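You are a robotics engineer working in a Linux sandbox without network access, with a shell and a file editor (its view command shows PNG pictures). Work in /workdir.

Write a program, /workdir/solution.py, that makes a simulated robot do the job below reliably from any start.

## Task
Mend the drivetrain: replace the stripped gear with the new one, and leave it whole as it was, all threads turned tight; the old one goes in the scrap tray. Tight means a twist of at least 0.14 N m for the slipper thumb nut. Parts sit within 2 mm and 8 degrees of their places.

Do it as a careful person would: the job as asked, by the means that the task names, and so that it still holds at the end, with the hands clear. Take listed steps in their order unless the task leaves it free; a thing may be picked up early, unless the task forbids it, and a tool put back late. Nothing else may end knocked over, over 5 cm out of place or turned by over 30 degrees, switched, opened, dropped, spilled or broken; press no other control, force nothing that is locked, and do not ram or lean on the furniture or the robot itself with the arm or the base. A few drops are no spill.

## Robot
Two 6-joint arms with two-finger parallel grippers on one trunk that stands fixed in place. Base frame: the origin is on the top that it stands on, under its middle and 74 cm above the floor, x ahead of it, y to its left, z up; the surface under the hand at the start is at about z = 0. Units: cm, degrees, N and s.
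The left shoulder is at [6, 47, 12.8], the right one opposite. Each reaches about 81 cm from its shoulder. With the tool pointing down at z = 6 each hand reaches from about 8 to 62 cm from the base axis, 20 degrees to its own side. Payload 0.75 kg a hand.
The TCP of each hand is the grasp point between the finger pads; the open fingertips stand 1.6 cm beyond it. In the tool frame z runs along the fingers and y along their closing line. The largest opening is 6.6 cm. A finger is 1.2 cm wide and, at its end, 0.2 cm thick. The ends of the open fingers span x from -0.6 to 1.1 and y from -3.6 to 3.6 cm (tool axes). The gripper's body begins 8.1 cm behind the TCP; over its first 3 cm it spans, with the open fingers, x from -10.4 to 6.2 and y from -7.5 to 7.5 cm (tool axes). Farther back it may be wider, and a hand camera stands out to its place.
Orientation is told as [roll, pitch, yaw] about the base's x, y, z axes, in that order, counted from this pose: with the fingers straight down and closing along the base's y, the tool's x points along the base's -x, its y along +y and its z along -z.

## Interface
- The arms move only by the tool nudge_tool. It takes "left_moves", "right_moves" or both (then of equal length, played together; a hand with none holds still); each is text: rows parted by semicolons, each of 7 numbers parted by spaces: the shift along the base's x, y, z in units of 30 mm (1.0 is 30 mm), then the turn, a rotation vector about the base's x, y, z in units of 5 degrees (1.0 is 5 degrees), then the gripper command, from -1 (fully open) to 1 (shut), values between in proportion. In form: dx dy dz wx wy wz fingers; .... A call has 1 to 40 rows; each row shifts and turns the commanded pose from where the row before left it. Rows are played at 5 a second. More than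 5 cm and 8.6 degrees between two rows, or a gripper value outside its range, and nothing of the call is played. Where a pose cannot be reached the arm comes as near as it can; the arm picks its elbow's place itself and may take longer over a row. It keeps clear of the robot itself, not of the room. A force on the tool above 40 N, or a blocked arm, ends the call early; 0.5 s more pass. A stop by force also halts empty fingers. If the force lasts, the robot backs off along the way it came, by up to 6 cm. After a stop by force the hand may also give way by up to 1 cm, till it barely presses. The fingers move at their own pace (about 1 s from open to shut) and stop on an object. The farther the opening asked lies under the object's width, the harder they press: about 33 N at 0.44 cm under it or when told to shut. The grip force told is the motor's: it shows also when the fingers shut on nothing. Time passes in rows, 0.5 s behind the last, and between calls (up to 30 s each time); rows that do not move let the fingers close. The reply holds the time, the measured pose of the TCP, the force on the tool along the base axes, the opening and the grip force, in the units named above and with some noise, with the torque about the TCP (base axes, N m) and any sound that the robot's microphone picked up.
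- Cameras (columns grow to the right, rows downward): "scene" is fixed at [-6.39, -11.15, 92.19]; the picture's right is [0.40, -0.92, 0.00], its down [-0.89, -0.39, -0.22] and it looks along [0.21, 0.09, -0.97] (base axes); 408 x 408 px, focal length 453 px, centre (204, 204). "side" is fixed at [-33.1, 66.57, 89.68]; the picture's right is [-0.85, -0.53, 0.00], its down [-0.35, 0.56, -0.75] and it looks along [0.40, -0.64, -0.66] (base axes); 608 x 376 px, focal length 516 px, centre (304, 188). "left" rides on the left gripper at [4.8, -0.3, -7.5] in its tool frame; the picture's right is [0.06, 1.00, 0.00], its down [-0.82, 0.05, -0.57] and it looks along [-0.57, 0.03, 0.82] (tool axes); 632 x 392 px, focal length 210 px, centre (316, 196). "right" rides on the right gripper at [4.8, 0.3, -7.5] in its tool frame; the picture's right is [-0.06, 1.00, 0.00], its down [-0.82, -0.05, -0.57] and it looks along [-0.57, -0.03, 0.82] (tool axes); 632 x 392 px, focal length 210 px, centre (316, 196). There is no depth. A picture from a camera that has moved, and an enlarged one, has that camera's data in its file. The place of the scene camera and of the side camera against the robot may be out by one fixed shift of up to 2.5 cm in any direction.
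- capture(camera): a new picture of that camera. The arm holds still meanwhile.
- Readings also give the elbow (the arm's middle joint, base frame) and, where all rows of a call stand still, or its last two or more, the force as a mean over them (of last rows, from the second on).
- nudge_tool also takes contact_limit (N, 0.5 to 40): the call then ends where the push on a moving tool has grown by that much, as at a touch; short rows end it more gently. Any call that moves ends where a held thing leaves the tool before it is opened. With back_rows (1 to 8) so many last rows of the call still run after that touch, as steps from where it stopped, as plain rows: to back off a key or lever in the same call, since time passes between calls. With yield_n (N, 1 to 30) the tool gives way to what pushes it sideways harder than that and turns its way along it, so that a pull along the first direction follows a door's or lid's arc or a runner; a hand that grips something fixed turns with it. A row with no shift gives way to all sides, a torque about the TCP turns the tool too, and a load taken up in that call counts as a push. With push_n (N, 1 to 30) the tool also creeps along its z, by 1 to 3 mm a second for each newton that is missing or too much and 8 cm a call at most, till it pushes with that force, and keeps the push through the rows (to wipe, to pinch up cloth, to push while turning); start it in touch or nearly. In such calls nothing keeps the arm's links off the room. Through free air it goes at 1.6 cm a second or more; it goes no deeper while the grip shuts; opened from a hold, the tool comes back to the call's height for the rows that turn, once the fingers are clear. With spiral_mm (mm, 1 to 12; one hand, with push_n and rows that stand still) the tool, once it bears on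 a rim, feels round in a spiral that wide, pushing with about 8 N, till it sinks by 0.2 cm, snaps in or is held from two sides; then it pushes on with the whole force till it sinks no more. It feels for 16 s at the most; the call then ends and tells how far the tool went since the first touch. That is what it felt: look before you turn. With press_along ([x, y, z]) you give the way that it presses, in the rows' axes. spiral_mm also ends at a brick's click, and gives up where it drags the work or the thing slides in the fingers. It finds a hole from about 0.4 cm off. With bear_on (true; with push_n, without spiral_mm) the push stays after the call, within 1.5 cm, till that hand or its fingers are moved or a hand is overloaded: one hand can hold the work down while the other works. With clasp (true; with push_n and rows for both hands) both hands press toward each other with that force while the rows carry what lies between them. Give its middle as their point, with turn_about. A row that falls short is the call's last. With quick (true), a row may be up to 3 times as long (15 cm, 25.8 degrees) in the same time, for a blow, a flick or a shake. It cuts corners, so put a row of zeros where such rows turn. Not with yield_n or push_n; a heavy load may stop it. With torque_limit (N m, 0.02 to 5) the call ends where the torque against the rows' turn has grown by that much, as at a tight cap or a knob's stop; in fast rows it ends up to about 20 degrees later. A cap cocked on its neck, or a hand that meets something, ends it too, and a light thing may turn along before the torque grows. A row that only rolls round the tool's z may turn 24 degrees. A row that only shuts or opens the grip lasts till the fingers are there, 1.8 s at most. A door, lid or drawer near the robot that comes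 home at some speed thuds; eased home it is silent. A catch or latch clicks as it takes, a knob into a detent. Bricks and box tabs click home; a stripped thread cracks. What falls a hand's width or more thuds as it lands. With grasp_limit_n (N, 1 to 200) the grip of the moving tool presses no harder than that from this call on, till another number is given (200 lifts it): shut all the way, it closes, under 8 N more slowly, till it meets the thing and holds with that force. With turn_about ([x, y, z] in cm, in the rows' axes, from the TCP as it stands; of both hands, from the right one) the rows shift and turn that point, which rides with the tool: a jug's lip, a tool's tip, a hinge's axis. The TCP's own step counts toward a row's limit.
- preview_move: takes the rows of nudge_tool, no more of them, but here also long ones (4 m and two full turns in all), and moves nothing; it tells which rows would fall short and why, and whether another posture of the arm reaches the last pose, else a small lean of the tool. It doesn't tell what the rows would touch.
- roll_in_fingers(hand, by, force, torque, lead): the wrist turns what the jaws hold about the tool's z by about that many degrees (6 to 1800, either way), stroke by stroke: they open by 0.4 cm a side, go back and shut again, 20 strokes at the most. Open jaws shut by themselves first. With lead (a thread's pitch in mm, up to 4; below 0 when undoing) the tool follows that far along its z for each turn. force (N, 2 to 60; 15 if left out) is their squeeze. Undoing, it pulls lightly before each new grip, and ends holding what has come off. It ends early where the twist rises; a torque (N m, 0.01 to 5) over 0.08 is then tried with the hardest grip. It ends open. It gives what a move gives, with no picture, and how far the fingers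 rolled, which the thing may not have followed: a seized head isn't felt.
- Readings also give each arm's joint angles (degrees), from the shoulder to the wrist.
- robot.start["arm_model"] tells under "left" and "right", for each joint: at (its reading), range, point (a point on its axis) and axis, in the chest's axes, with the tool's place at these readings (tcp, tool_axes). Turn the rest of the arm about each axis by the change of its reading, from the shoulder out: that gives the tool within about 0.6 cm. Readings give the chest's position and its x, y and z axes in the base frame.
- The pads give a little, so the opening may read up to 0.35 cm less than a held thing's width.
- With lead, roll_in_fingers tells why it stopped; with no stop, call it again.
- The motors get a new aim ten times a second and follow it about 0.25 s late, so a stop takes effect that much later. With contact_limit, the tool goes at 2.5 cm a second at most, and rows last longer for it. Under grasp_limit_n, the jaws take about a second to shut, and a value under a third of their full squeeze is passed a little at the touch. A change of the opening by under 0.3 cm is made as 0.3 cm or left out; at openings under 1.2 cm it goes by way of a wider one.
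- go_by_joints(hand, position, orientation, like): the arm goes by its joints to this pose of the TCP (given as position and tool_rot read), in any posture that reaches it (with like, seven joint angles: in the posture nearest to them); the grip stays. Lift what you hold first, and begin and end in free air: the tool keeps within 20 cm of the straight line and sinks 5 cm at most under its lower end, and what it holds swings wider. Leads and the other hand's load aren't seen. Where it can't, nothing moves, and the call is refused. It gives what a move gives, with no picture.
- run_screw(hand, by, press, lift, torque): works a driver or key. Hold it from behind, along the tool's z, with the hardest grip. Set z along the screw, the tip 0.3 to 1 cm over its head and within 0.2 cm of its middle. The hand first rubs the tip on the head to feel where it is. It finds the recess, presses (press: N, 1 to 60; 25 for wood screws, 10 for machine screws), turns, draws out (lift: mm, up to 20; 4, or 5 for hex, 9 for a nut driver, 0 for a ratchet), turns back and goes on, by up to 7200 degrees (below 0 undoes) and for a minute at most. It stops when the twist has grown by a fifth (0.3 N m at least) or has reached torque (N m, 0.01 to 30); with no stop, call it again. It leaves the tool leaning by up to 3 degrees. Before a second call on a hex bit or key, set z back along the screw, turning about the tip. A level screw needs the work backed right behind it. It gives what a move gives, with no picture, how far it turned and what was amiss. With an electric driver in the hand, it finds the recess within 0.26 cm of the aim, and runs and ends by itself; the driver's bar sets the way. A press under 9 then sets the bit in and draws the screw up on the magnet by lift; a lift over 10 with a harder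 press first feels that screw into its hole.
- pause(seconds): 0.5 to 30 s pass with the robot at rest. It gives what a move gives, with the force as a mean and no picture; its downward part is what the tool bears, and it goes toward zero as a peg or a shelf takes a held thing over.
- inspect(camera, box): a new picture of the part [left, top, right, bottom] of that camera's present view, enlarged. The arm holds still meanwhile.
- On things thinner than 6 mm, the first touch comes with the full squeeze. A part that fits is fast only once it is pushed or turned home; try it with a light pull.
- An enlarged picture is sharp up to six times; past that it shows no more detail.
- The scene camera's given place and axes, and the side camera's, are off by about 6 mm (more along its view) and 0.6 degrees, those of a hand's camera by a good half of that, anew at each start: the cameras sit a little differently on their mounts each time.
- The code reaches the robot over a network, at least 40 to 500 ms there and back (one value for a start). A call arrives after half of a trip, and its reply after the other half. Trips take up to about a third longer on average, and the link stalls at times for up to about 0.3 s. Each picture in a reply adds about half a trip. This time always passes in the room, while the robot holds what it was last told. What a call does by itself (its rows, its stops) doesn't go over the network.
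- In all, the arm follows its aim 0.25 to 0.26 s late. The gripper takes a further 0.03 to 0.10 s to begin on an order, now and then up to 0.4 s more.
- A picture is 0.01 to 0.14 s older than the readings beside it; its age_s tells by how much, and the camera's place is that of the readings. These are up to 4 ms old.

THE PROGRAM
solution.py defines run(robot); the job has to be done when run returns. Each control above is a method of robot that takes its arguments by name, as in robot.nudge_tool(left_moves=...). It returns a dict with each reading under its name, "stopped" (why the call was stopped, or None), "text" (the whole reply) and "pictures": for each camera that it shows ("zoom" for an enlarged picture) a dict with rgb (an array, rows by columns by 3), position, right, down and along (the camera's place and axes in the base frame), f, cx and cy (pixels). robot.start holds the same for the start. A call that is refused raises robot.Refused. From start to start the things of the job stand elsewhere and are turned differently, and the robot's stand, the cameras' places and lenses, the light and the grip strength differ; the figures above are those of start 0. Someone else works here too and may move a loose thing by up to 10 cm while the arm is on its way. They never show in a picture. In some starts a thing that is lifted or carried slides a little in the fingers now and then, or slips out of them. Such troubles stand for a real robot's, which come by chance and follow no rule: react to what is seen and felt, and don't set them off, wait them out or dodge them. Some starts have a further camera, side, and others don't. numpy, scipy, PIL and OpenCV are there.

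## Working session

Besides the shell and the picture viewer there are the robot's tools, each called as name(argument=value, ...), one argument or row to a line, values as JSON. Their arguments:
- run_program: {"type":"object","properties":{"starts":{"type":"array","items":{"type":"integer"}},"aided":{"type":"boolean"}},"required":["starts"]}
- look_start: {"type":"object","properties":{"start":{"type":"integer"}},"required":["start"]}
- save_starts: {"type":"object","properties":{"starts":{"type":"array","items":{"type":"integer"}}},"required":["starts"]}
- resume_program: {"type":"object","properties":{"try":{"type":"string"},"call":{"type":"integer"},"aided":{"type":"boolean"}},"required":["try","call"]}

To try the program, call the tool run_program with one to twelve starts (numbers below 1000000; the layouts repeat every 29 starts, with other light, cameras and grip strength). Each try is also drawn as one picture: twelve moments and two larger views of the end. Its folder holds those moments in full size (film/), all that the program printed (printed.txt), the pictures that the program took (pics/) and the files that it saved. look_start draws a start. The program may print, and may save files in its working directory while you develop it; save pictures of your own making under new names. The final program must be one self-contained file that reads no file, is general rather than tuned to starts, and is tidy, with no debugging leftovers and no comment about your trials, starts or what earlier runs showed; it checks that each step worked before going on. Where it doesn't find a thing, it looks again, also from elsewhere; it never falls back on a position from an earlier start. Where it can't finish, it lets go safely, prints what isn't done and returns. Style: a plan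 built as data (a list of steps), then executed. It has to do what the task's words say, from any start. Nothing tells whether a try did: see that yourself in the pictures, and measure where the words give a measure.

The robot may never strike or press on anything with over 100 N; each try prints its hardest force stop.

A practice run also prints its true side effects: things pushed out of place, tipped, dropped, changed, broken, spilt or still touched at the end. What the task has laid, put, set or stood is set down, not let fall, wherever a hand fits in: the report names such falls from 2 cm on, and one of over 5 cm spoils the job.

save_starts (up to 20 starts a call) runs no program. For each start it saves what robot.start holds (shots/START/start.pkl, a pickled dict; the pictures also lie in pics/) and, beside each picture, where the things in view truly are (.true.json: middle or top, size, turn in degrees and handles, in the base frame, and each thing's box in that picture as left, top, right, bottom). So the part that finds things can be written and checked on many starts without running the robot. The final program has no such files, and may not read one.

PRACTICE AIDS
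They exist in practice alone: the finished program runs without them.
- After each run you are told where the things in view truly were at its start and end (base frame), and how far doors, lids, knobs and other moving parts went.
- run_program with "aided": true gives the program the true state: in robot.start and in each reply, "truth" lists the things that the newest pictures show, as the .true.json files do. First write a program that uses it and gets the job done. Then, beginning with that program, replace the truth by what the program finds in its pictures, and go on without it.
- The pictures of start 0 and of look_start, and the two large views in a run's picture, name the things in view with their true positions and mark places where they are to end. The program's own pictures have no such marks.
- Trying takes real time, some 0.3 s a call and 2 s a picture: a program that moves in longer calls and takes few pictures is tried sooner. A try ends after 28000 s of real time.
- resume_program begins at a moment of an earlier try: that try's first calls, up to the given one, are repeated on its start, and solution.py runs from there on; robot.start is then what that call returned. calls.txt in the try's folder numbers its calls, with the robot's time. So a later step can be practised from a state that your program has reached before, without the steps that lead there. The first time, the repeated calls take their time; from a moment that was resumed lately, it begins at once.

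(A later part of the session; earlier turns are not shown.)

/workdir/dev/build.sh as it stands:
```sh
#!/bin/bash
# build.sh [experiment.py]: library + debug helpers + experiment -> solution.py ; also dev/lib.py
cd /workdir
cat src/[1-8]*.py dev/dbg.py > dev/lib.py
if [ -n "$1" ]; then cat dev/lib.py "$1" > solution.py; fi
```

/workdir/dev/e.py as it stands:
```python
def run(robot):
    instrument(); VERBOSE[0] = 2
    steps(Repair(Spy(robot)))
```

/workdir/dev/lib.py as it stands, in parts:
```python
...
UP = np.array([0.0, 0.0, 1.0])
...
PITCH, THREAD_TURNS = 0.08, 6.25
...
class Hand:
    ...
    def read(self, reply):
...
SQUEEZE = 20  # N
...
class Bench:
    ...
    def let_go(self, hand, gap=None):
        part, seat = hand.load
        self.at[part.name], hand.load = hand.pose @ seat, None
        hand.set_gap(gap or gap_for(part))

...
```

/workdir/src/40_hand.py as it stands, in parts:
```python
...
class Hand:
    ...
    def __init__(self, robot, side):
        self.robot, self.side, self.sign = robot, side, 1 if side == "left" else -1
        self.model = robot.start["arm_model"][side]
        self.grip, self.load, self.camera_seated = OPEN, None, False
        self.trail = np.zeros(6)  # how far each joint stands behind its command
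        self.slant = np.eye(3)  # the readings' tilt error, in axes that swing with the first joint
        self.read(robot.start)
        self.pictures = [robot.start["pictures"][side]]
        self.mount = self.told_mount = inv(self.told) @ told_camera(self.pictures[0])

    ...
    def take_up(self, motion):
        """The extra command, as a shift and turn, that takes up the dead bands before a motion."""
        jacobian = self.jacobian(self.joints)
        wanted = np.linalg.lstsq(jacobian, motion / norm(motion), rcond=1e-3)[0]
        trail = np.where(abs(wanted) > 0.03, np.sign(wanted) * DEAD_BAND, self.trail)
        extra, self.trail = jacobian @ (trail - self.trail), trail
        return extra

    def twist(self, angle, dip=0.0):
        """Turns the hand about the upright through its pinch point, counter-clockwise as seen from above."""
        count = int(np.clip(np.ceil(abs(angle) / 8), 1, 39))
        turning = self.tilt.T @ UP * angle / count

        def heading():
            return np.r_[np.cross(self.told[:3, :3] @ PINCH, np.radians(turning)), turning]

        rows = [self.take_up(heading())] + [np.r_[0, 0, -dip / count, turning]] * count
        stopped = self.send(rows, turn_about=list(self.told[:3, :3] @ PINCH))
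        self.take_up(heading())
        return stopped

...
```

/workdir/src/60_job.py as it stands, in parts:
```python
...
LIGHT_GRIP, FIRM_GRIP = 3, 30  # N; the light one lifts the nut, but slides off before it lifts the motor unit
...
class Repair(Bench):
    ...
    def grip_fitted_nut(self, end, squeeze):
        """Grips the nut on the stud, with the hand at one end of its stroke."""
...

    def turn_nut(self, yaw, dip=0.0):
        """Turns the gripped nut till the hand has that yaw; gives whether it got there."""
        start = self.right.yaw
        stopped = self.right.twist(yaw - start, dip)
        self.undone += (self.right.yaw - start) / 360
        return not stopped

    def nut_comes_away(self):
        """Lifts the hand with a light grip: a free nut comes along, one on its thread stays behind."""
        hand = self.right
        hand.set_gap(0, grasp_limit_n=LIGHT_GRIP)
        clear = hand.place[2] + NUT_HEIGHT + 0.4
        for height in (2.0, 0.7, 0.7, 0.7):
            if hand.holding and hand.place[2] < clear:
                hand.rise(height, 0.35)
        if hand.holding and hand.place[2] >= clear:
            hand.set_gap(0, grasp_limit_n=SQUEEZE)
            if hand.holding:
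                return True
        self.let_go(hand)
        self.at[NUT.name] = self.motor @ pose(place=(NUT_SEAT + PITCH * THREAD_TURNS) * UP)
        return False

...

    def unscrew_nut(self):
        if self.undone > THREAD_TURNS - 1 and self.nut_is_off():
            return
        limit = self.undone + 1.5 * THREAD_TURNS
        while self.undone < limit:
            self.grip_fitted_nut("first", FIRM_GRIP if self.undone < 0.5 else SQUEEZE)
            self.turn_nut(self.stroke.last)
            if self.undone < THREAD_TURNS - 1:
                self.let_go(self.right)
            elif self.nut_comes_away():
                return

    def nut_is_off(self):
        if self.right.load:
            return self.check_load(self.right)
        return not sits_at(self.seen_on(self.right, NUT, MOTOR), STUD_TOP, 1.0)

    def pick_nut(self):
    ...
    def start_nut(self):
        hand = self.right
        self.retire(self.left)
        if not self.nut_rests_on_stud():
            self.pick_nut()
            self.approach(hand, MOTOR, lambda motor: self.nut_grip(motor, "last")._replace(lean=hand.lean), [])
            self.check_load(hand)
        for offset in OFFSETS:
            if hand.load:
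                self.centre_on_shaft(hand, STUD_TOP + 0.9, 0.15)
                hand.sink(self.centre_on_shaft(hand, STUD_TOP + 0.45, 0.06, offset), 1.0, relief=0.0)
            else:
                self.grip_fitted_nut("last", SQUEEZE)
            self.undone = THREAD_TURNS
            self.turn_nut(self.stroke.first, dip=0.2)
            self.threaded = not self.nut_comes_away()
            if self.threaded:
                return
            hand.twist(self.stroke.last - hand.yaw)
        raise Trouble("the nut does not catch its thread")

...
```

```bash
cd /workdir && cat > dev/s1.py <<'E'
import re,glob,sys,numpy as np
np.set_printoptions(suppress=True,precision=2,linewidth=200)
pat=re.compile(r'c\d+ t\d+ (gap|twist -?\d+|rise [\d.]+) r \[([^\]]*)\] yaw (\S+) lean (\S+) J1 (\S+) F \[([^\]]*)\] Mz (\S+) gap (\S+)(.*)')
for d in sorted(sum([glob.glob('runs/%s_start*'%r) for r in sys.argv[1:]],[])):
    L=open(d+'/printed.txt').read().split('\n'); phase=None; out={}; cur=None; mot={}; m0=None
    for l in L:
        mm=re.search(r'mot\[([^\]]*)\] y(-?\d+)',l)
        if mm: m0=np.r_[[float(x) for x in mm.group(1).split(',')][:2],float(mm.group(2))]
        if l.startswith('====='): phase=l.split()[1]; mot[phase]=m0
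        m=pat.match(l)
        if not m or phase not in('survey','start_nut'): continue
        p=np.array(m.group(2).split(),float); F=np.array(m.group(6).split(),float); gap=float(m.group(8)); yaw=float(m.group(3))
        if m.group(1)=='gap' and 1.8<gap<2.3 and cur is None: cur=[p,F,yaw,None]
        elif m.group(1).startswith('twist') and cur is not None and gap<2.3: cur[3]=(p,F,yaw)
        elif m.group(1)=='gap' and cur is not None:
            if cur[3] is not None: out.setdefault(phase,[]).append(np.r_[cur[3][0]-cur[0],cur[1][2],cur[3][1][2],cur[3][2]-cur[2]])
            cur=None
    if 'tighten_nut' in mot:
        print(d[5:].ljust(12),'un',np.median(out['survey'],0),'ti',np.median(out['start_nut'],0),'mot',mot['unscrew_nut']-mot['survey'],mot['start_nut']-mot['fit_new_gear'],mot['tighten_nut']-mot['start_nut'])
E
python3 dev/s1.py 032 033 034 035
```

```text
032_start0   un [ -0.22   0.05  -0.19   0.     0.   119.9 ] ti [   0.17   -0.02    0.16    0.      0.   -120.4 ] mot [0. 0. 0.] [0. 0. 0.] [0. 0. 0.]
032_start1   un [  0.18  -0.04  -0.36   0.    -1.   114.3 ] ti [  -0.24    0.19    0.4     0.      2.   -100.3 ] mot [0. 0. 0.] [0. 0. 0.] [0. 0. 0.]
032_start10  un [ -0.07   0.06   0.13   0.     0.   114.6 ] ti [   0.04   -0.1    -0.13    1.     -3.   -120.2 ] mot [0. 0. 0.] [0. 0. 0.] [0. 0. 0.]
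032_start16  un [ -0.1    0.11   0.53   0.     2.   100.1 ] ti [  0.19  -0.04  -0.53   0.    -4.   -95.3 ] mot [0. 0. 0.] [0. 0. 0.] [ 0.  -0.2  0. ]
032_start21  un [ 0.11  0.15 -0.14  0.    0.   89.9 ] ti [ -0.06  -0.05   0.1    2.    -1.   -85.4 ] mot [0. 0. 0.] [0. 0. 0.] [0. 0. 0.]
032_start5   un [ -0.11   0.06  -0.15   0.     0.   109.8 ] ti [   0.09   -0.02    0.14    0.     -2.   -110.1 ] mot [0. 0. 0.] [0. 0. 0.] [0. 0. 0.]
033_start11  un [ -0.04   0.01  -0.15   0.     0.   105.  ] ti [  -0.05   -0.01    0.14    2.      0.   -110.15] mot [0. 0. 0.] [0. 0. 0.] [0. 0. 0.]
033_start12  un [  0.23  -0.17   0.18   0.     1.   119.5 ] ti [  -0.14    0.08   -0.14    2.     -5.   -120.25] mot [0. 0. 0.] [-0.1 -0.4  1. ] [-0.1 -0.1  0. ]
033_start6   un [ -0.26   0.09  -0.22   0.     0.   120.  ] ti [   0.17   -0.12    0.17    1.     -1.   -120.4 ] mot [0. 0. 0.] [0. 0. 0.] [-0.1 -0.2  0. ]
034_start13  un [ -0.14   0.05   0.31   0.     0.   109.9 ] ti [   0.12   -0.04   -0.28    0.5    -3.5  -115.2 ] mot [0. 0. 0.] [-0.1 -0.1  1. ] [ 0.  -0.2  0. ]
034_start14  un [ -0.11   0.08  -0.53   0.    -4.   115.  ] ti [   0.04   -0.04    0.45    1.      3.   -110.2 ] mot [0. 0. 0.] [0. 0. 0.] [0. 0. 0.]
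034_start2   un [ 0.03  0.08 -0.33  0.   -2.   79.45] ti [ -0.01  -0.04   0.32   3.     2.   -90.4 ] mot [0. 0. 0.] [0. 0. 0.] [0. 0. 0.]
034_start3   un [ 0.19 -0.1  -0.36  0.   -1.   99.5 ] ti [  -0.22    0.04    0.35    0.      3.   -100.35] mot [0. 0. 0.] [0. 0. 0.] [0. 0. 0.]
034_start8   un [ 0.19  0.08 -0.3   0.    0.   74.6 ] ti [ -0.25   0.18   0.55   1.     2.   -75.4 ] mot [0. 0. 0.] [0. 0. 0.] [0. 0. 0.]
035_start17  un [ 0.01  0.05 -0.67  0.   -5.   84.7 ] ti [ -0.06  -0.03   0.65   0.     5.   -90.3 ] mot [0. 0. 0.] [0. 0. 0.] [0. 0. 0.]
035_start18  un [  0.04  -0.01   0.54   0.     3.   114.95] ti [   0.09    0.02   -0.5     1.     -6.   -115.3 ] mot [0.1 0.  0. ] [ 0.2 -0.4 -4. ] [  0.7  -2.2 -13. ]
035_start19  un [ 0.1  -0.04 -0.42  0.   -2.   90.  ] ti [ -0.06   0.12   0.38   1.     1.   -85.3 ] mot [0. 0. 0.] [-0.1 -0.1  0. ] [0. 0. 0.]
035_start20  un [ -0.07  -0.09   0.44   0.     2.   119.7 ] ti [   0.04   -0.03   -0.4     1.     -5.   -120.3 ] mot [0. 0. 0.] [ 0.2 -0.4 -3. ] [0. 0. 0.]
035_start22  un [  0.11  -0.16  -0.15   1.    -1.   119.7 ] ti [  -0.09    0.12    0.18    0.      0.   -110.3 ] mot [ 1.1 -0.1  8. ] [0. 0. 0.] [0. 0. 0.]
035_start23  un [ -0.01  -0.03  -0.11   0.     0.   104.85] ti [ -0.01   0.05   0.1    0.     0.   -95.1 ] mot [0. 0. 0.] [0. 0. 0.] [0. 0. 0.]
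035_start24  un [ 0.03 -0.13 -0.05  0.    0.   89.8 ] ti [  0.06   0.17   0.06   0.    -1.   -90.5 ] mot [0. 0. 0.] [0. 0. 0.] [ 0.  -0.1  0. ]
035_start26  un [  0.06  -0.13  -0.7    0.    -4.   119.65] ti [  -0.22    0.02    0.63    0.      5.   -120.2 ] mot [0. 0. 0.] [0. 0. 0.] [0. 0. 0.]
035_start27  un [ -0.16   0.19   0.36   0.     2.   119.9 ] ti [   0.14   -0.18   -0.35    0.     -5.   -120.2 ] mot [0. 0. 0.] [0. 0. 0.] [0. 0. 0.]
035_start4   un [  0.16  -0.18   0.01   0.     0.   114.4 ] ti [  -0.16    0.18   -0.01    2.     -5.   -115.3 ] mot [0. 0. 0.] [ 0.  -0.3 -1. ] [ 0.  -0.1  0. ]
035_start7   un [  0.19  -0.29  -0.03   0.     0.   114.3 ] ti [  -0.19    0.24    0.1     0.     -4.   -120.3 ] mot [0. 0. 0.] [0. 0. 0.] [ 0.1 -0.1  0. ]
035_start9   un [ -0.32   0.14  -0.07   0.     0.   120.  ] ti [   0.26   -0.11    0.04    0.     -2.   -120.2 ] mot [0. 0. 0.] [0. 0. 0.] [0. 0. 0.]
```

```bash
cd /workdir && awk '/===== survey/{p=1} /===== unscrew/{exit} p' runs/035_start22/printed.txt | grep -E "mot\[" -B3 | sed -E 's/new\[.*//; s/str\[.*//' | cut -c1-190 | head -30; for s in 12; do grep -E "mot\[" -B2 runs/033_start$s/printed.txt | sed -E 's/new\[.*//; s/str\[.*//' | cut -c1-190 | head -20; done
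```

```text
   go r [19.1 -1.3 10.7] in 0.15 n 2  [ 0.05  0.03 -0.03  0.12  0.05 -0.27]
c31 t41 gap r [19.124 -0.902  9.687] yaw -89.9 lean 20.1 J1 72.9 F [ 6. 13. -1.] Mz -0.02 gap 2.05 sli[19.3, -1.4, 9.2] y-13 t0
  grasp nut [-0.01 -0.02 -1.19] lean [ 0. -0.] yaw -39.1 gap 2.05
c32 t45 twist 120 r [19.311 -1.184  9.495] yaw 29.8 lean 20.1 J1 69.2 F [ -9. -27.  -1.] Mz -0.06 gap 1.94 mot[18.5, -2.6, 4.5] y-132 t0 sli[19.5, -1.4, 9.2] y96 t0 
--
   go r [19.4 -1.3 10.7] in 0.15 n 1  [-0.03  0.05 -0.02  0.38 -0.08  0.1 ]
c44 t66 gap r [19.411 -0.955  9.636] yaw -90.1 lean 19.9 J1 72.5 F [ 6. 14.  1.] Mz 0.03 gap 2.09 
  grasp nut [-0.08 -0.05 -1.09] lean [-0.  0.] yaw -36.2 gap 2.09
c45 t70 twist 120 r [19.519 -1.072  9.461] yaw 30.1 lean 19.9 J1 69.1 F [ -8. -25.  -0.] Mz -0.07 gap 2.13 mot[18.5, -2.5, 4.5] y-132 t0 sli[19.6, -1.4, 9.3] y-13 t0
--
   go r [19.3 -1.3 10.7] in 0.15 n 2  [-0.04  0.03  0.02 -0.39 -0.31 -0.01]
c51 t80 gap r [19.391 -0.918  9.498] yaw -89.8 lean 20.3 J1 72.2 F [0. 1. 6.] Mz 0.07 gap 2.09 
  grasp nut [-0.03 -0.05 -0.92] lean [-0.  0.] yaw -36.5 gap 2.09
c52 t83 twist 120 r [19.341 -1.224  9.297] yaw 29.9 lean 20.3 J1 69.2 F [-10. -25.  -6.] Mz -0.09 gap 2.01 mot[18.5, -2.6, 4.5] y-131 t0 sli[19.6, -1.4, 9.3] y96 t0 
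--
   go r [19.4 -1.3 10.7] in 0.15 n 2  [ 0.1   0.05  0.07 -0.16 -0.44 -0.04]
c64 t105 gap r [19.401 -1.002  9.497] yaw -89.8 lean 20.1 J1 72.2 F [ 1. -2.  4.] Mz -0.02 gap 2.13 sli[19.6, -1.4, 9.4] y-138 t0
  grasp nut [-0.07 -0.03 -0.85] lean [ 0. -0.] yaw -36.4 gap 2.13
c65 t109 twist 120 r [19.562 -1.053  9.346] yaw 29.9 lean 20.1 J1 69.0 F [-10. -26.  -6.] Mz -0.08 gap 2.13 mot[18.5, -2.5, 4.5] y-131 t0 sli[19.6, -1.3, 9.4] y-16 t0
--
  see v012 r motor unit [19.38 -0.86 -0.04] lean [ 0. -0.] yaw -126.1 share 1.00 144 tilt [0.4 3.3]
c69 t116 gap r [19.434 -0.864  9.709] yaw -90.7 lean 18.9 J1 72.7 F [ 4. 13. -1.] Mz 0.02 gap 2.05 
  grasp nut [-0.   -0.05 -1.06] lean [ 0. -0.] yaw -35.4 gap 2.05
c70 t120 twist 121 r [19.606 -1.149  9.548] yaw 29.8 lean 18.9 J1 69.1 F [-10. -28.  -0.] Mz -0.03 gap 1.98 mot[18.8, -2.6, 4.5] y-129 t0 sli[19.8, -1.3, 9.4] y95 t0 
--
   go r [19.7 -1.2 10.7] in 0.15 n 2  [ 0.13 -0.02 -0.02  0.03  0.   -0.1 ]
c116 t205 gap r [19.739 -0.702  9.667] yaw -89.8 lean 20.1 J1 72.1 F [-2. -6.  0.] Mz -0.02 gap 2.05 sli[19.8, -1.3, 9.6] y95 t0
  grasp nut [ 0.14 -0.08 -0.82] lean [ 0. -0.] yaw -33.8 gap 2.05
c117 t209 twist 120 r [19.799 -1.146  9.546] yaw 29.8 lean 20.1 J1 68.6 F [-10. -28.  -0.] Mz -0.07 gap 2.01 mot[19.1, -2.6, 4.5] y-127 t0 sli[20.1, -1.3, 9.6] y-136 t0 
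--
   go r [ 18.  -22.   24.1] in 1.0 n 1  [ 0.2   0.16 -0.21 -0.07 -0.64 -0.3 ]
   go r [ 22.  -32.   23.1] in 1.0 n 1  [-0.08  0.08 -0.19  0.3   1.1   0.  ]
===== seat_cameras c8 t11 mot[20.9, -6.9, 4.5] y-69 t0 sli[20.3, -5.4, 9.2] y-69 t0 
--
c306 t514 step -0.15 r [20.239 -5.92   9.667] yaw 30.3 lean 16.8 J1 67.0 F [ 4. 10. 14.] Mz 0.04 gap 1.95 
c307 t515 sank True in 8 r [20.239 -5.92   9.667] yaw 30.3 lean 16.8 J1 67.0 F [3. 4. 9.] Mz 0.06 gap 1.95 
c308 t519 twist -120 r [20.385 -5.383  9.548] yaw -90.2 lean 16.8 J1 69.9 F [ 8. 23. -3.] Mz 0.01 gap 1.95 mot[20.7, -7.3, 4.5] y-68 t0 sli[20.1, -5.8, 9.7] y-66 t0 
c309 t520 gap r [20.428 -5.631  9.556] yaw -90.6 lean 16.8 J1 69.9 F [ 5. 17. -3.] Mz 0.0 gap 2.03 mot[20.8, -7.3, 4.5] y-68 t0 sli[20.2, -5.8, 9.6] y-69 t0 
--
c410 t714 twist -31 r [20.267 -6.02   9.339] yaw -30.2 lean 20.3 J1 62.8 F [ 8. 18. -4.] Mz 0.11 gap 1.98 sli[20.2, -5.8, 9.4] y121 t0
c411 t716 twist -30 r [20.274 -5.9    9.334] yaw -59.9 lean 20.3 J1 64.7 F [ 8. 20. -6.] Mz 0.05 gap 1.98 sli[20.2, -5.8, 9.4] y92 t0
c412 t718 twist -30 r [20.368 -5.883  9.4  ] yaw -90.3 lean 20.3 J1 69.0 F [ 8. 24. -8.] Mz 0.0 gap 1.98 mot[20.7, -7.3, 4.5] y-68 t0 sli[20.1, -5.9, 9.4] y63 t0 
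--
c475 t833 twist -8 r [20.272 -5.966  9.297] yaw -73.7 lean 20.1 J1 66.4 F [ 8. 20. -4.] Mz 0.16 gap 2.05 sli[20.1, -5.9, 9.2] y50 t0
T 0.28 -74 0.11 0.00 2.05
c476 t835 twist -8 r [20.303 -5.944  9.317] yaw -81.7 lean 20.1 J1 67.6 F [ 8. 20. -4.] Mz 0.28 gap 2.05 mot[20.7, -7.4, 4.5] y-68 t0 sli[20.1, -5.9, 9.2] y42 t0
```

```bash
cd /workdir && python3 - <<'E'
p='/workdir/src/40_hand.py'; s=open(p).read()
s=s.replace('''        self.slant = np.eye(3)  # the readings' tilt error, in axes that swing with the first joint
''','''        self.slant = np.eye(3)  # the readings' tilt error, in axes that swing with the first joint
        self.drift = np.zeros(3)  # how far the readings wander in each degree of a twist on the spot
''')
s=s.replace("rows = [self.take_up(heading())] + [np.r_[0, 0, -dip / count, turning]] * count","rows = [self.take_up(heading())] + [np.r_[(angle * self.drift - dip * UP) / count, turning]] * count")
open(p,'w').write(s)
p='/workdir/src/60_job.py'; s=open(p).read()
a=s.index('    def turn_nut'); b=s.index('    def nut_comes_away')
s=s[:a]+'''    def turn_nut(self, yaw, dip=0.15):
        """Turns the gripped nut till the hand has that yaw, dipping so much in a stroke; gives whether it got there."""
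        start = self.right.yaw
        stopped = self.right.twist(yaw - start, dip * abs(yaw - start) / (self.stroke.last - self.stroke.first))
        self.undone += (self.right.yaw - start) / 360
        return not stopped

'''+s[b:]
a=s.index('    def unscrew_nut'); b=s.index('    def nut_is_off')
s=s[:a]+'''    def unscrew_nut(self):
        """Undoes the nut stroke by stroke.  Held by the nut, the hand also learns how its readings drift."""
        if self.undone > THREAD_TURNS - 1 and self.nut_is_off():
            return
        hand, limit, drifts = self.right, self.undone + 1.5 * THREAD_TURNS, []
        while self.undone < limit:
            self.grip_fitted_nut("first", FIRM_GRIP if self.undone < 0.5 else SQUEEZE)
            place, yaw = hand.place, hand.yaw
            if self.turn_nut(self.stroke.last):
                drifts.append((hand.place - place) / (hand.yaw - yaw))
                hand.drift = np.median(drifts, 0)
            if self.undone < THREAD_TURNS - 1:
                self.let_go(hand)
            elif self.nut_comes_away():
                return

'''+s[b:]
s=s.replace("self.turn_nut(self.stroke.first, dip=0.2)","self.turn_nut(self.stroke.first, dip=0.3)")
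open(p,'w').write(s)
E
dev/build.sh dev/e.py; grep -n "WIDE NONE" -B4 -A6 runs/035_start4/printed.txt | cut -c1-170 | head -30; grep -n "sank" runs/035_start4/printed.txt | cut -c1-200
```

```text
345-c378 t506 gap r [ 22.15  -31.485  22.07 ] yaw -0.0 lean 0.5 J1 45.7 F [2. 2. 3.] Mz -0.01 gap 4.07 
346-   go r [ 24.2 -38.5  14.5] in 1.0 n 1  [ 0.38  0.16  0.13 -0.88  1.18 -0.06]
347-  see v073 r nut [ 23.82 -38.39  -0.21] lean [0.5 0.4] yaw -29.5 share 1.00 60 tilt [2.6 0.7]
348-   go r [ 24.2 -38.5   5.7] in 0.4 n 1  [ 0.08  0.   -0.29  0.06 -0.16 -0.2 ]
349:  see v075 r nut WIDE NONE tilt [2.6 0.8]
350-c384 t512 rise 8.65 r [ 23.851 -38.087  13.592] yaw -20.0 lean 19.3 J1 16.7 F [ 1.  0. -6.] Mz 0.01 gap 4.07 sli[31.2, -33.1, 0.7] y-33 t0
351-   go r [ 24.4 -42.   21. ] in 1.0 n 1  [-0.15  0.    0.04 -0.55 -0.03 -0.25]
352:  see v077 r nut WIDE NONE tilt [2.6 0.6]
353-   go r [ 27.4 -32.   21. ] in 1.0 n 1  [-0.19  0.02  0.5   1.04 -1.48 -0.1 ]
354-  see v080 r nut WIDE [ 31.36 -33.06   0.05] lean [-0.1  0.4] yaw -13.7 share 1.00 52 tilt [2.3 1.3]
355-   go r [ 31.7 -33.2  14.5] in 1.0 n 1  [ 0.2   0.1  -0.03 -0.06  0.44 -0.44]
356-  see v081 r nut [ 31.29 -33.31  -0.3 ] lean [-0.2  0.5] yaw -9.7 share 1.00 60 tilt [2.5 1. ]
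357-   go r [ 31.6 -33.4   5.6] in 0.4 n 1  [ 0.18 -0.1  -0.05  0.04  0.19  0.  ]
358-  see v082 r nut [ 31.21 -33.38  -0.1 ] lean [-0.2  0.6] yaw -9.5 share 1.00 60 tilt [2.5 1. ]
204:c200 t334 sank True in 22 r [ 23.544 -37.797   0.552] yaw -19.4 lean 17.8 J1 19.3 F [ 2.  7. 10.] Mz -0.23 gap 1.98 
237:c233 t372 sank True in 8 r [ 12.247 -25.98    1.207] yaw -19.3 lean 12.6 J1 63.5 F [-2. -1.  1.] Mz -0.12 gap 4.86 str[12.0, -25.8, 0.9] y-62 t0
283:c297 t434 sank True in 6 l [15.811 -5.895  9.191] yaw 39.8 lean 21.7 J1 72.8 F [ 1. -2. -5.] Mz 0.08 gap 4.88 
299:c327 t460 sank True in 6 l [15.671 -5.696  9.468] yaw 39.8 lean 21.4 J1 73.0 F [-3.  7. -1.] Mz 0.11 gap 4.88 new[16.0, -5.0, 8.9] y-104 t0
309:c342 t472 sank True in 6 l [15.746 -5.937  9.52 ] yaw 39.5 lean 22.1 J1 73.0 F [-4.  8. -0.] Mz 0.13 gap 4.88 new[16.1, -5.2, 9.0] y-105 t3
320:c354 t481 sank True in 7 l [15.78  -5.882  9.187] yaw 40.2 lean 19.7 J1 73.7 F [-5. 18.  2.] Mz 0.04 gap 4.88 
334:c369 t494 sank True in 10 l [15.72  -5.805  8.612] yaw 40.1 lean 19.5 J1 74.1 F [ 0. -7.  4.] Mz 0.06 gap 4.88 
383:c423 t548 sank True in 5 r [16.114 -5.383  9.456] yaw 29.7 lean 22.8 J1 69.9 F [-3. -5.  2.] Mz -0.11 gap 1.96 
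```

```bash
cd /workdir && sed -n 262,337p runs/035_start4/printed.txt | sed -E 's/yaw [-0-9.]+ lean [-0-9.]+ J1/J1/; s/Mz [-0-9.]+ gap [0-9.]+//' | cut -c1-165
```

```text
  load v045 new gear [ 0.12  0.01 -0.93] lean [-0.1 -1.4] yaw -86.7 share 0.82 95 gap 4.88 
  grip [15.6 -5.5  8.3] 42 22 ease 0.30
c266 t408 rise 9.88 l [18.212 16.777 13.439] J1 57.4 F [ 1.  0. -7.]  new[18.2, 17.2, 13.1] y-89 t0
   go l [19.7 -1.9 14.5] in 1.0 n 2  [ 0.09 -0.03  0.41 -0.78 -0.12  0.13]
  see v046 l motor unit [15.74 -5.54 -0.02] lean [-0.  0.] yaw -106.0 share 1.00 138 tilt [1.  3.8]
  load v047 new gear [ 0.07  0.03 -0.93] lean [0.7 1.2] yaw -87.7 share 0.62 72 gap 4.88 new[19.5, -1.5, 12.7] y-103 t2
   go l [16.  -5.3 13. ] in 0.5 n 2  [-0.    0.   -0.02 -0.18 -0.2  -0.2 ]
   go l [16.  -5.3 11.7] in 0.12 n 3  [ 0.03 -0.05  0.1  -0.05 -0.21 -0.14]
  load v048 new gear [ 0.1   0.02 -0.93] lean [ 0.6 -0.2] yaw -85.8 share 0.75 87 gap 4.88 new[15.9, -4.8, 10.1] y-102 t1
  see v049 l motor unit [15.8  -5.76  0.05] lean [ 0. -0.] yaw -106.1 share 1.00 128 tilt [1.3 3.6]
   go l [16.  -5.6 11.8] in 0.12 n 4  [ 0.   -0.08  0.02 -0.44  0.36  0.1 ]
  load v050 new gear [ 0.1   0.01 -0.94] lean [-0.1 -0.7] yaw -87.1 share 0.68 79 gap 4.88 new[16.0, -5.0, 10.2] y-105 t1
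  see v051 l motor unit [15.82 -5.78  0.07] lean [0. 0.] yaw -106.1 share 1.00 126 tilt [1.4 3.6]
   go l [16.1 -5.6 10.9] in 0.048 n 6  [ 0.02 -0.04  0.12 -0.06 -0.06 -0.  ]
  load v052 new gear [ 0.08  0.02 -0.93] lean [0.8 0.3] yaw -86.2 share 0.81 94 gap 4.88 new[16.0, -5.1, 9.2] y-103 t1
  see v053 l motor unit [15.81 -5.75  0.04] lean [0. 0.] yaw -106.1 share 1.00 143 tilt [1.4 3.6]
c292 t430 step -0.15 l [15.714 -5.58   9.398] J1 72.9 F [  5. -18.  -0.]  new[16.0, -4.9, 8.9] y-104 t0
c293 t431 step -0.15 l [15.766 -5.727  9.43 ] J1 72.9 F [-2.  9. -0.]  new[16.1, -5.0, 8.9] y-104 t1
c294 t432 step -0.15 l [15.712 -5.849  9.321] J1 72.9 F [-5. 18. -1.]  new[16.0, -5.1, 8.8] y-104 t1
c295 t433 step -0.15 l [15.803 -5.901  9.179] J1 72.9 F [-5. 17. -0.]  new[16.1, -5.2, 8.7] y-104 t0
c296 t434 step -0.15 l [15.81  -5.894  9.181] J1 72.8 F [  5. -14.   2.]  new[16.1, -5.2, 8.7] y-104 t1
c297 t434 sank True in 6 l [15.811 -5.895  9.191] J1 72.8 F [ 1. -2. -5.]  
  load v054 new gear [ 0.09  0.01 -0.94] lean [0.1 0. ] yaw -87.8 share 0.73 85 gap 4.88 
   go l [16.1 -5.5 10.8] in 0.048 n 6  [ 0.    0.02  0.08 -0.01 -0.26  0.1 ]
  load v055 new gear [ 0.08  0.01 -0.93] lean [0.3 0.6] yaw -86.3 share 0.74 86 gap 4.88 new[16.0, -5.1, 9.2] y-103 t1
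  see v056 l motor unit [15.82 -5.75  0.06] lean [-0.  0.] yaw -106.1 share 1.00 147 tilt [1.3 3.7]
   go l [16.1 -5.5 10.9] in 0.048 n 6 FAILED [-0.12 -0.01 -0.03 -0.01  0.01  0.46]
  load v057 new gear [ 0.09  0.01 -0.93] lean [0.2 0.3] yaw -86.4 share 0.73 85 gap 4.88 new[16.2, -5.0, 9.3] y-104 t0
  see v058 l motor unit [15.81 -5.74  0.08] lean [ 0. -0.] yaw -106.2 share 1.00 145 tilt [1.3 3.7]
   go l [16.  -5.5 10.9] in 0.048 n 5  [-0.    0.01 -0.13 -0.03 -0.43  0.06]
  load v059 new gear [ 0.08  0.01 -0.94] lean [0.3 0.6] yaw -86.0 share 0.75 87 gap 4.88 new[16.1, -5.1, 9.5] y-104 t0
  see v060 l motor unit [15.83 -5.75  0.07] lean [-0.  0.] yaw -106.1 share 1.00 141 tilt [1.4 3.6]
c322 t455 step -0.15 l [15.727 -5.854  9.799] J1 73.0 F [-6. 14. -3.]  new[16.1, -5.1, 9.3] y-104 t0
c323 t456 step -0.15 l [15.854 -5.792  9.756] J1 73.0 F [-0.  1.  4.]  new[16.2, -5.1, 9.2] y-104 t0
c324 t457 step -0.15 l [15.829 -5.897  9.749] J1 73.0 F [-1.  1.  4.]  new[16.1, -5.2, 9.2] y-104 t0
c325 t458 step -0.15 l [15.78  -5.907  9.599] J1 73.0 F [ 1. -3.  4.]  new[16.1, -5.2, 9.1] y-104 t0
c326 t459 step -0.15 l [15.725 -5.855  9.549] J1 73.0 F [-2.  3.  2.]  new[16.1, -5.1, 9.0] y-104 t0
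c327 t460 sank True in 6 l [15.671 -5.696  9.468] J1 73.0 F [-3.  7. -1.]  new[16.0, -5.0, 8.9] y-104 t0
  load v061 new gear [ 0.09  0.02 -0.94] lean [1.  0.2] yaw -86.7 share 0.85 99 gap 4.88 
   go l [16.  -5.6 10.9] in 0.048 n 6  [ 0.03  0.01  0.08 -0.17 -0.01  0.25]
  load v062 new gear [ 0.1   0.   -0.94] lean [-0.1 -0.5] yaw -85.9 share 0.66 77 gap 4.88 new[16.0, -5.2, 9.2] y-104 t0
  see v063 l motor unit [15.8  -5.76  0.07] lean [-0. -0.] yaw -106.2 share 1.00 150 tilt [1.4 3.6]
c337 t468 step -0.15 l [15.926 -5.883  9.751] J1 72.8 F [-1.  5.  0.]  new[16.3, -5.2, 9.2] y-104 t1
c338 t469 step -0.15 l [15.495 -5.968  9.65 ] J1 73.3 F [0. 4. 2.]  new[15.8, -5.2, 9.1] y-105 t1
c339 t470 step -0.15 l [15.593 -5.948  9.621] J1 73.2 F [-3.  7.  1.]  new[15.9, -5.2, 9.1] y-104 t1
c340 t470 step -0.15 l [15.687 -5.981  9.561] J1 73.1 F [-1.  3.  4.]  new[16.0, -5.3, 9.0] y-105 t2
c341 t471 step -0.15 l [15.708 -5.98   9.52 ] J1 73.1 F [-2.  7.  2.]  new[16.1, -5.3, 9.0] y-105 t3
c342 t472 sank True in 6 l [15.746 -5.937  9.52 ] J1 73.0 F [-4.  8. -0.]  new[16.1, -5.2, 9.0] y-105 t3
  load v064 new gear [ 0.07  0.   -0.94] lean [-0.3  1.7] yaw -87.1 share 0.73 85 gap 4.88 new[16.2, -5.1, 9.0] y-105 t3
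   go l [16.1 -5.7 10.9] in 0.048 n 2  [-0.01  0.02  0.01 -0.1  -0.5  -0.39]
  load v065 new gear [ 0.08  0.01 -0.93] lean [0.5 0.7] yaw -86.5 share 0.67 78 gap 4.88 new[16.1, -5.2, 9.3] y-103 t1
  see v066 l motor unit [15.81 -5.76  0.08] lean [-0. -0.] yaw -106.2 share 1.00 147 tilt [1.3 3.6]
c348 t476 step -0.12 l [15.829 -5.859  9.691] J1 74.0 F [  4. -10.  -1.]  new[16.1, -5.1, 9.1] y-104 t1
c349 t477 step -0.15 l [15.961 -5.771  9.393] J1 73.7 F [-2.  5.  1.]  new[16.3, -5.0, 8.8] y-103 t1
c350 t478 step -0.15 l [15.791 -5.821  9.306] J1 73.6 F [-0.  0.  4.]  new[16.1, -5.1, 8.7] y-104 t1
c351 t479 step -0.15 l [15.811 -5.863  9.197] J1 73.6 F [-2.  7.  3.]  new[16.1, -5.1, 8.6] y-104 t1
c352 t480 step -0.15 l [15.79  -5.873  9.197] J1 73.6 F [-2.  6.  7.]  
c353 t481 step -0.15 l [15.78  -5.883  9.187] J1 73.7 F [-3.  9.  7.]  
c354 t481 sank True in 7 l [15.78  -5.882  9.187] J1 73.7 F [-5. 18.  2.]  
  load v067 new gear [ 0.1   0.02 -0.94] lean [0.2 0. ] yaw -87.3 share 0.74 86 gap 4.88 
   go l [16.1 -5.5 10.9] in 0.048 n 2  [ 0.01  0.04 -0.05 -0.03  0.36 -0.12]
  load v068 new gear [ 0.09  0.   -0.92] lean [0.3 0.3] yaw -86.3 share 0.66 77 gap 4.88 new[16.2, -5.1, 9.3] y-103 t1
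  see v069 l motor unit [15.83 -5.78  0.1 ] lean [0. 0.] yaw -106.2 share 1.00 146 tilt [1.3 3.6]
c360 t486 step -0.15 l [15.831 -5.694  9.814] J1 73.8 F [-2.  2.  1.]  new[16.1, -4.9, 9.2] y-104 t0
c361 t487 step -0.15 l [15.831 -5.726  9.715] J1 73.8 F [ 1. -1.  4.]  new[16.2, -5.0, 9.1] y-104 t1
c362 t488 step -0.15 l [15.873 -5.779  9.615] J1 73.8 F [ 1. -2.  4.]  new[16.2, -5.0, 9.0] y-104 t1
c363 t488 step -0.15 l [15.861 -5.794  9.334] J1 73.8 F [-2.  3.  3.]  new[16.2, -5.0, 8.8] y-104 t1
c364 t489 step -0.15 l [15.873 -5.835  9.314] J1 73.8 F [-1.  2.  4.]  new[16.2, -5.1, 8.7] y-104 t1
c365 t490 step -0.15 l [15.776 -5.799  8.984] J1 73.8 F [-1.  4.  1.]  new[16.1, -5.0, 8.4] y-104 t0
c366 t491 step -0.15 l [15.732 -5.783  8.604] J1 73.9 F [  6. -22.  -2.]  new[16.1, -5.0, 8.0] y-104 t1
c367 t492 step -0.15 l [15.724 -5.786  8.604] J1 74.0 F [ 2. -8.  9.]  
c368 t493 step -0.15 l [15.718 -5.805  8.613] J1 74.1 F [ 1. -0. 10.]  
c369 t494 sank True in 10 l [15.72  -5.805  8.612] J1 74.1 F [ 0. -7.  4.]  
  load v070 new gear [ 0.1   0.   -0.92] lean [-0.2 -0.4] yaw -87.0 share 0.78 90 gap 4.88 
c371 t495 gap l [15.964 -5.556  8.319] J1 73.9 F [ 2. -8.  3.]  new[16.1, -5.0, 8.0] y-104 t0
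c372 t497 rise 3.00 l [16.205 -5.895 11.608] J1 73.8 F [-1. -1. -6.]  
```

run_program(
  starts=[15,25,28,18,22,26,17,20,0,21],
  aided=true,
)

```text
start 15: the program ran to its end; ended at 945 s after 604 calls; force stops 0; side effects: none; picture: runs/036_start15/film.png
truly, at the start (base frame, cm): motor unit middle [11.7, -4.4, 4.5], turned -87.0 degrees; new gear middle [11.0, 16.1, 1.9], turned -79.0 degrees; slipper thumb nut middle [11.6, -2.8, 9.2], turned -87.0 degrees; stripped gear middle [11.6, -2.8, 8.0], turned -87.0 degrees; scrap top [10.8, -25.8, 0.4], turned -118.0 degrees; leaflet middle [36.4, -8.6, 13.3], turned -80.0 degrees; spares board middle [8.5, 15.6, 1.0], turned -79.0 degrees; scrap tray middle [10.8, -25.8, 1.4], turned -118.0 degrees; orange phase lead middle [35.4, -50.9, 1.0]; orange bullet plug middle [44.6, -48.7, 1.3], turned -90.0 degrees; second lead board middle [37.8, -50.9, 0.4], turned -90.0 degrees; orange bullet plug middle [44.6, -53.1, 1.3], turned -90.0 degrees; blue phase lead middle [35.4, 36.7, 1.0]
truly, at the end (base frame, cm): motor unit middle [11.7, -4.4, 4.5], turned -87.0 degrees; new gear middle [11.6, -2.9, 8.0], turned -27.0 degrees; slipper thumb nut middle [11.6, -2.8, 9.2], turned -115.0 degrees; stripped gear middle [9.5, -25.9, 0.9], turned -50.0 degrees; scrap top [10.5, -26.4, 0.4], turned -118.0 degrees; scrap tray middle [10.5, -26.4, 1.4], turned -118.0 degrees; blue phase lead middle [35.4, 36.7, 1.0]; first lead board middle [37.8, 41.2, 0.4], turned -90.0 degrees; spares board middle [8.4, 15.7, 1.0], turned -78.0 degrees; leaflet middle [36.4, -8.6, 13.3], turned -80.0 degrees; orange phase lead middle [35.4, -50.9, 1.0]; second lead board middle [37.8, -50.9, 0.4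], turned -90.0 degrees; orange bullet plug middle [44.6, -48.7, 1.3], turned -90.0 degrees; orange bullet plug middle [44.6, -53.1, 1.3], turned -90.0 degrees
................................................................................................................................................................................................................................................................................................................................................................................................................................................................................................................................................................................................................................................................................................................................................................................................................................................................................................................................................................................................................................................................................................................................................................................................................................................................................................................................................................................................................................................................................................................................................................................................................................................................................................................................................................................................................................................................................................................................................................................................................................................................................................................................................................................................................................................................................................................................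...................................................................................................................................................................................................................................................................

start 25: the program ran to its end; ended at 928 s after 560 calls; force stops 0; side effects: none; picture: runs/036_start25/film.png
truly, at the start (base frame, cm): motor unit middle [18.4, -6.2, 4.5], turned -154.0 degrees; new gear middle [17.1, 16.8, 1.9], turned -105.0 degrees; slipper thumb nut middle [19.8, -5.5, 9.2], turned -154.0 degrees; stripped gear middle [19.8, -5.5, 8.0], turned -154.0 degrees; scrap top [14.8, -24.2, 0.4], turned -111.0 degrees; leaflet middle [42.7, -2.9, 13.3], turned -100.0 degrees; spares board middle [14.6, 17.4, 1.0], turned -105.0 degrees; scrap tray middle [14.8, -24.2, 1.4], turned -111.0 degrees; orange phase lead middle [40.3, -45.9, 1.0]; second lead board middle [42.8, -45.9, 0.4], turned -90.0 degrees; orange bullet plug middle [49.5, -43.7, 1.3], turned -90.0 degrees; orange bullet plug middle [49.5, -48.1, 1.3], turned -90.0 degrees
truly, at the end (base frame, cm): motor unit middle [18.7, -6.6, 4.5], turned -158.0 degrees; new gear middle [20.2, -6.0, 8.0], turned -96.0 degrees; slipper thumb nut middle [20.2, -6.0, 9.2], turned -117.0 degrees; stripped gear middle [14.7, -24.3, 0.9], turned 155.0 degrees; scrap top [14.9, -24.2, 0.4], turned -111.0 degrees; scrap tray middle [14.9, -24.2, 1.4], turned -111.0 degrees; spares board middle [14.6, 17.5, 1.0], turned -105.0 degrees; blue phase lead middle [40.4, 41.7, 1.0]; orange phase lead middle [40.3, -45.9, 1.0]; second lead board middle [42.8, -45.9, 0.4], turned -90.0 degrees; first lead board middle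 [42.8, 46.2, 0.4], turned -90.0 degrees; yellow phase lead middle [40.3, 50.7, 1.0]; blue bullet plug middle [49.5, 39.5, 1.3], turned -90.0 degrees; orange bullet plug middle [49.5, -43.7, 1.3], turned -90.0 degrees; blue bullet plug middle [49.5, 43.9, 1.3], turned -90.0 degrees; leaflet middle [42.7, -2.9, 13.3], turned -100.0 degrees
...........................................................................................................................................................................................................................................................................................................................................................................................................................................................................................................................................................................................................................................................................................................................................................................................................................................................................................................................................................................................................................................................................................................................................................................................................................................................................................................................................................................................................................................................................................................................................................................................................................................................................................................................................................................................................................................................................................................................................................................................................................................................................................................................................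........................................................................................................................................................................................................................................................................................................................................................................................................................................................

start 28: the program ran to its end; ended at 855 s after 558 calls; force stops 0; side effects: none; picture: runs/036_start28/film.png
truly, at the start (base frame, cm): motor unit middle [19.5, -5.8, 4.5], turned -59.0 degrees; new gear middle [17.1, 14.5, 1.9], turned -94.0 degrees; slipper thumb nut middle [18.6, -4.5, 9.2], turned -59.0 degrees; stripped gear middle [18.6, -4.5, 8.0], turned -59.0 degrees; scrap top [15.6, -27.0, 0.4], turned -77.0 degrees; leaflet middle [42.0, -8.2, 13.3], turned -97.0 degrees; spares board middle [14.6, 14.7, 1.0], turned -94.0 degrees; scrap tray middle [15.6, -27.0, 1.4], turned -77.0 degrees; blue phase lead middle [40.4, 36.7, 1.0]; orange phase lead middle [40.4, -50.9, 1.0]; second lead board middle [42.8, -50.9, 0.4], turned -90.0 degrees; orange bullet plug middle [49.6, -48.7, 1.3], turned -90.0 degrees; first lead board middle [42.8, 41.2, 0.4], turned -90.0 degrees; orange bullet plug middle [49.6, -53.1, 1.3], turned -90.0 degrees; yellow phase lead middle [40.3, 45.7, 1.0]
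truly, at the end (base frame, cm): motor unit middle [19.4, -6.0, 4.5], turned -58.0 degrees; new gear middle [18.5, -4.7, 8.0], turned -58.0 degrees; slipper thumb nut middle [18.5, -4.7, 9.2], turned -11.0 degrees; stripped gear middle [15.3, -27.1, 0.9], turned -43.0 degrees; scrap top [15.7, -26.7, 0.4], turned -77.0 degrees; scrap tray middle [15.7, -26.7, 1.4], turned -77.0 degrees; blue phase lead middle [40.4, 36.7, 1.0]; spares board middle [14.6, 14.7, 1.0], turned -94.0 degrees; yellow phase lead middle [40.3, 45.7, 1.0]; first lead board middle [42.8, 41.2, 0.4], turned -90.0 degrees; orange phase lead middle [40.4, -50.9, 1.0]; leaflet middle [42.0, -8.2, 13.3], turned -97.0 degrees; second lead board middle [42.8, -50.9, 0.4], turned -90.0 degrees; yellow bullet plug middle [49.5, 43.5, 1.3], turned -90.0 degrees; yellow bullet plug middle [49.5, 47.9, 1.3], turned -90.0 degrees; orange bullet plug middle [49.6, -48.7, 1.3], turned -90.0 degrees
.................................................................................................................................................................................................................................................................................................................................................................................................................................................................................................................................................................................................................................................................................................................................................................................................................................................................................................................................................................................................................................................................................................................................................................................................................................................................................................................................................................................................................................................................................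..................................................................................................................................................................................................................................................................................................................................................................................................................................................................................................................................................................................................................................................................................................................................................................................................................................................................................................................................................................................................................................................................................................................

start 18: the program ran to its end; ended at 1006 s after 585 calls; force stops 0; side effects: none; picture: runs/036_start18/film.png
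truly, at the start (base frame, cm): motor unit middle [18.2, -1.2, 4.5], turned -117.0 degrees; new gear middle [17.7, 23.0, 1.9], turned -84.0 degrees; slipper thumb nut middle [19.0, 0.2, 9.2], turned -117.0 degrees; stripped gear middle [19.0, 0.2, 8.0], turned -117.0 degrees; scrap top [17.0, -24.6, 0.4], turned -75.0 degrees; leaflet middle [41.7, -0.9, 13.3], turned -88.0 degrees; scrap tray middle [17.0, -24.6, 1.4], turned -75.0 degrees; spares board middle [15.2, 22.7, 1.0], turned -84.0 degrees; orange phase lead middle [40.4, -45.9, 1.0]; second lead board middle [42.8, -45.9, 0.4], turned -90.0 degrees; blue phase lead middle [40.4, 41.7, 1.0]; orange bullet plug middle [49.6, -43.7, 1.3], turned -90.0 degrees; orange bullet plug middle [49.6, -48.1, 1.3], turned -90.0 degrees; first lead board middle [42.8, 46.2, 0.4], turned -90.0 degrees
truly, at the end (base frame, cm): motor unit middle [18.2, -1.2, 4.5], turned -117.0 degrees; new gear middle [18.9, 0.2, 8.0], turned -57.0 degrees; slipper thumb nut middle [18.9, 0.2, 9.2], turned -17.0 degrees; stripped gear middle [16.9, -24.8, 0.9], turned 166.0 degrees; scrap top [17.0, -24.8, 0.4], turned -75.0 degrees; scrap tray middle [17.0, -24.8, 1.4], turned -75.0 degrees; spares board middle [15.2, 22.7, 1.0], turned -84.0 degrees; blue phase lead middle [40.4, 41.7, 1.0]; orange phase lead middle [40.4, -45.9, 1.0]; first lead board middle [42.8, 46.2, 0.4], turned -90.0 degrees; second lead board middle [42.8, -45.9, 0.4], turned -90.0 degrees; orange bullet plug middle [49.6, -43.7, 1.3], turned -90.0 degrees; orange bullet plug middle [49.6, -48.1, 1.3], turned -90.0 degrees; leaflet middle [41.7, -0.9, 13.3], turned -88.0 degrees
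................................................................................................................................................................................................................................................................................................................................................................................................................................................................................................................................................................................................................................................................................................................................................................................................................................................................................................................................................................................................................................................................................................................................................................................................................................................................................................................................................................................................................................................................................................................................................................................................................................................................................................................................................................................................................................................................................................................................................................................................................................................................................................................................................................................................................................................................................................................................................................................................................................................................................................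...................................................................................................

start 22: the program ran to its end; ended at 760 s after 521 calls; force stops 0; side effects: none; picture: runs/036_start22/film.png
truly, at the start (base frame, cm): motor unit middle [18.1, -2.5, 4.5], turned -134.0 degrees; new gear middle [16.9, 19.1, 1.9], turned -104.0 degrees; slipper thumb nut middle [19.3, -1.4, 9.2], turned -134.0 degrees; stripped gear middle [19.3, -1.4, 8.0], turned -134.0 degrees; scrap top [16.2, -26.4, 0.4], turned -67.0 degrees; leaflet middle [39.9, -2.8, 13.3], turned -91.0 degrees; scrap tray middle [16.2, -26.4, 1.4], turned -67.0 degrees; spares board middle [14.5, 19.8, 1.0], turned -104.0 degrees; orange phase lead middle [40.3, -45.9, 1.0]; second lead board middle [42.8, -45.9, 0.4], turned -90.0 degrees; orange bullet plug middle [49.5, -43.7, 1.3], turned -90.0 degrees; orange bullet plug middle [49.5, -48.1, 1.3], turned -90.0 degrees; blue phase lead middle [40.4, 41.7, 1.0]; blue bullet plug middle [49.5, 39.5, 1.3], turned -90.0 degrees; blue bullet plug middle [49.5, 43.9, 1.3], turned -90.0 degrees; first lead board middle [42.8, 46.2, 0.4], turned -90.0 degrees
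truly, at the end (base frame, cm): motor unit middle [18.2, -2.5, 4.5], turned -134.0 degrees; new gear middle [19.3, -1.4, 8.0], turned -74.0 degrees; slipper thumb nut middle [19.3, -1.4, 9.2], turned -52.0 degrees; stripped gear middle [15.9, -26.6, 0.9], turned 159.0 degrees; scrap top [16.2, -26.4, 0.4], turned -67.0 degrees; scrap tray middle [16.2, -26.4, 1.4], turned -67.0 degrees; spares board middle [14.4, 19.8, 1.0], turned -104.0 degrees; blue phase lead middle [40.4, 41.7, 1.0]; orange phase lead middle [40.3, -45.9, 1.0]; second lead board middle [42.8, -45.9, 0.4], turned -90.0 degrees; first lead board middle [42.8, 46.2, 0.4], turned -90.0 degrees; yellow phase lead middle [40.3, 50.7, 1.0]; blue bullet plug middle [49.5, 39.5, 1.3], turned -90.0 degrees; blue bullet plug middle [49.5, 43.9, 1.3], turned -90.0 degrees; orange bullet plug middle [49.5, -43.7, 1.3], turned -90.0 degrees; leaflet middle [39.9, -2.8, 13.3], turned -91.0 degrees
...................................................................................................................................................................................................................................................................................................................................................................................................................................................................................................................................................................................................................................................................................................................................................................................................................................................................................................................................................................................................................................................................................................................................................................................................................................................................................................................................................................................................................................................................................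................................................................................................................................................................................................................................................................................................................................................................................................................................................................................................................................................................................................................................................................................................................................................................................................................................................................................................................................................................................................................................................................................................................

start 26: the program ran to its end; ended at 817 s after 515 calls; force stops 0; side effects: none; picture: runs/036_start26/film.png
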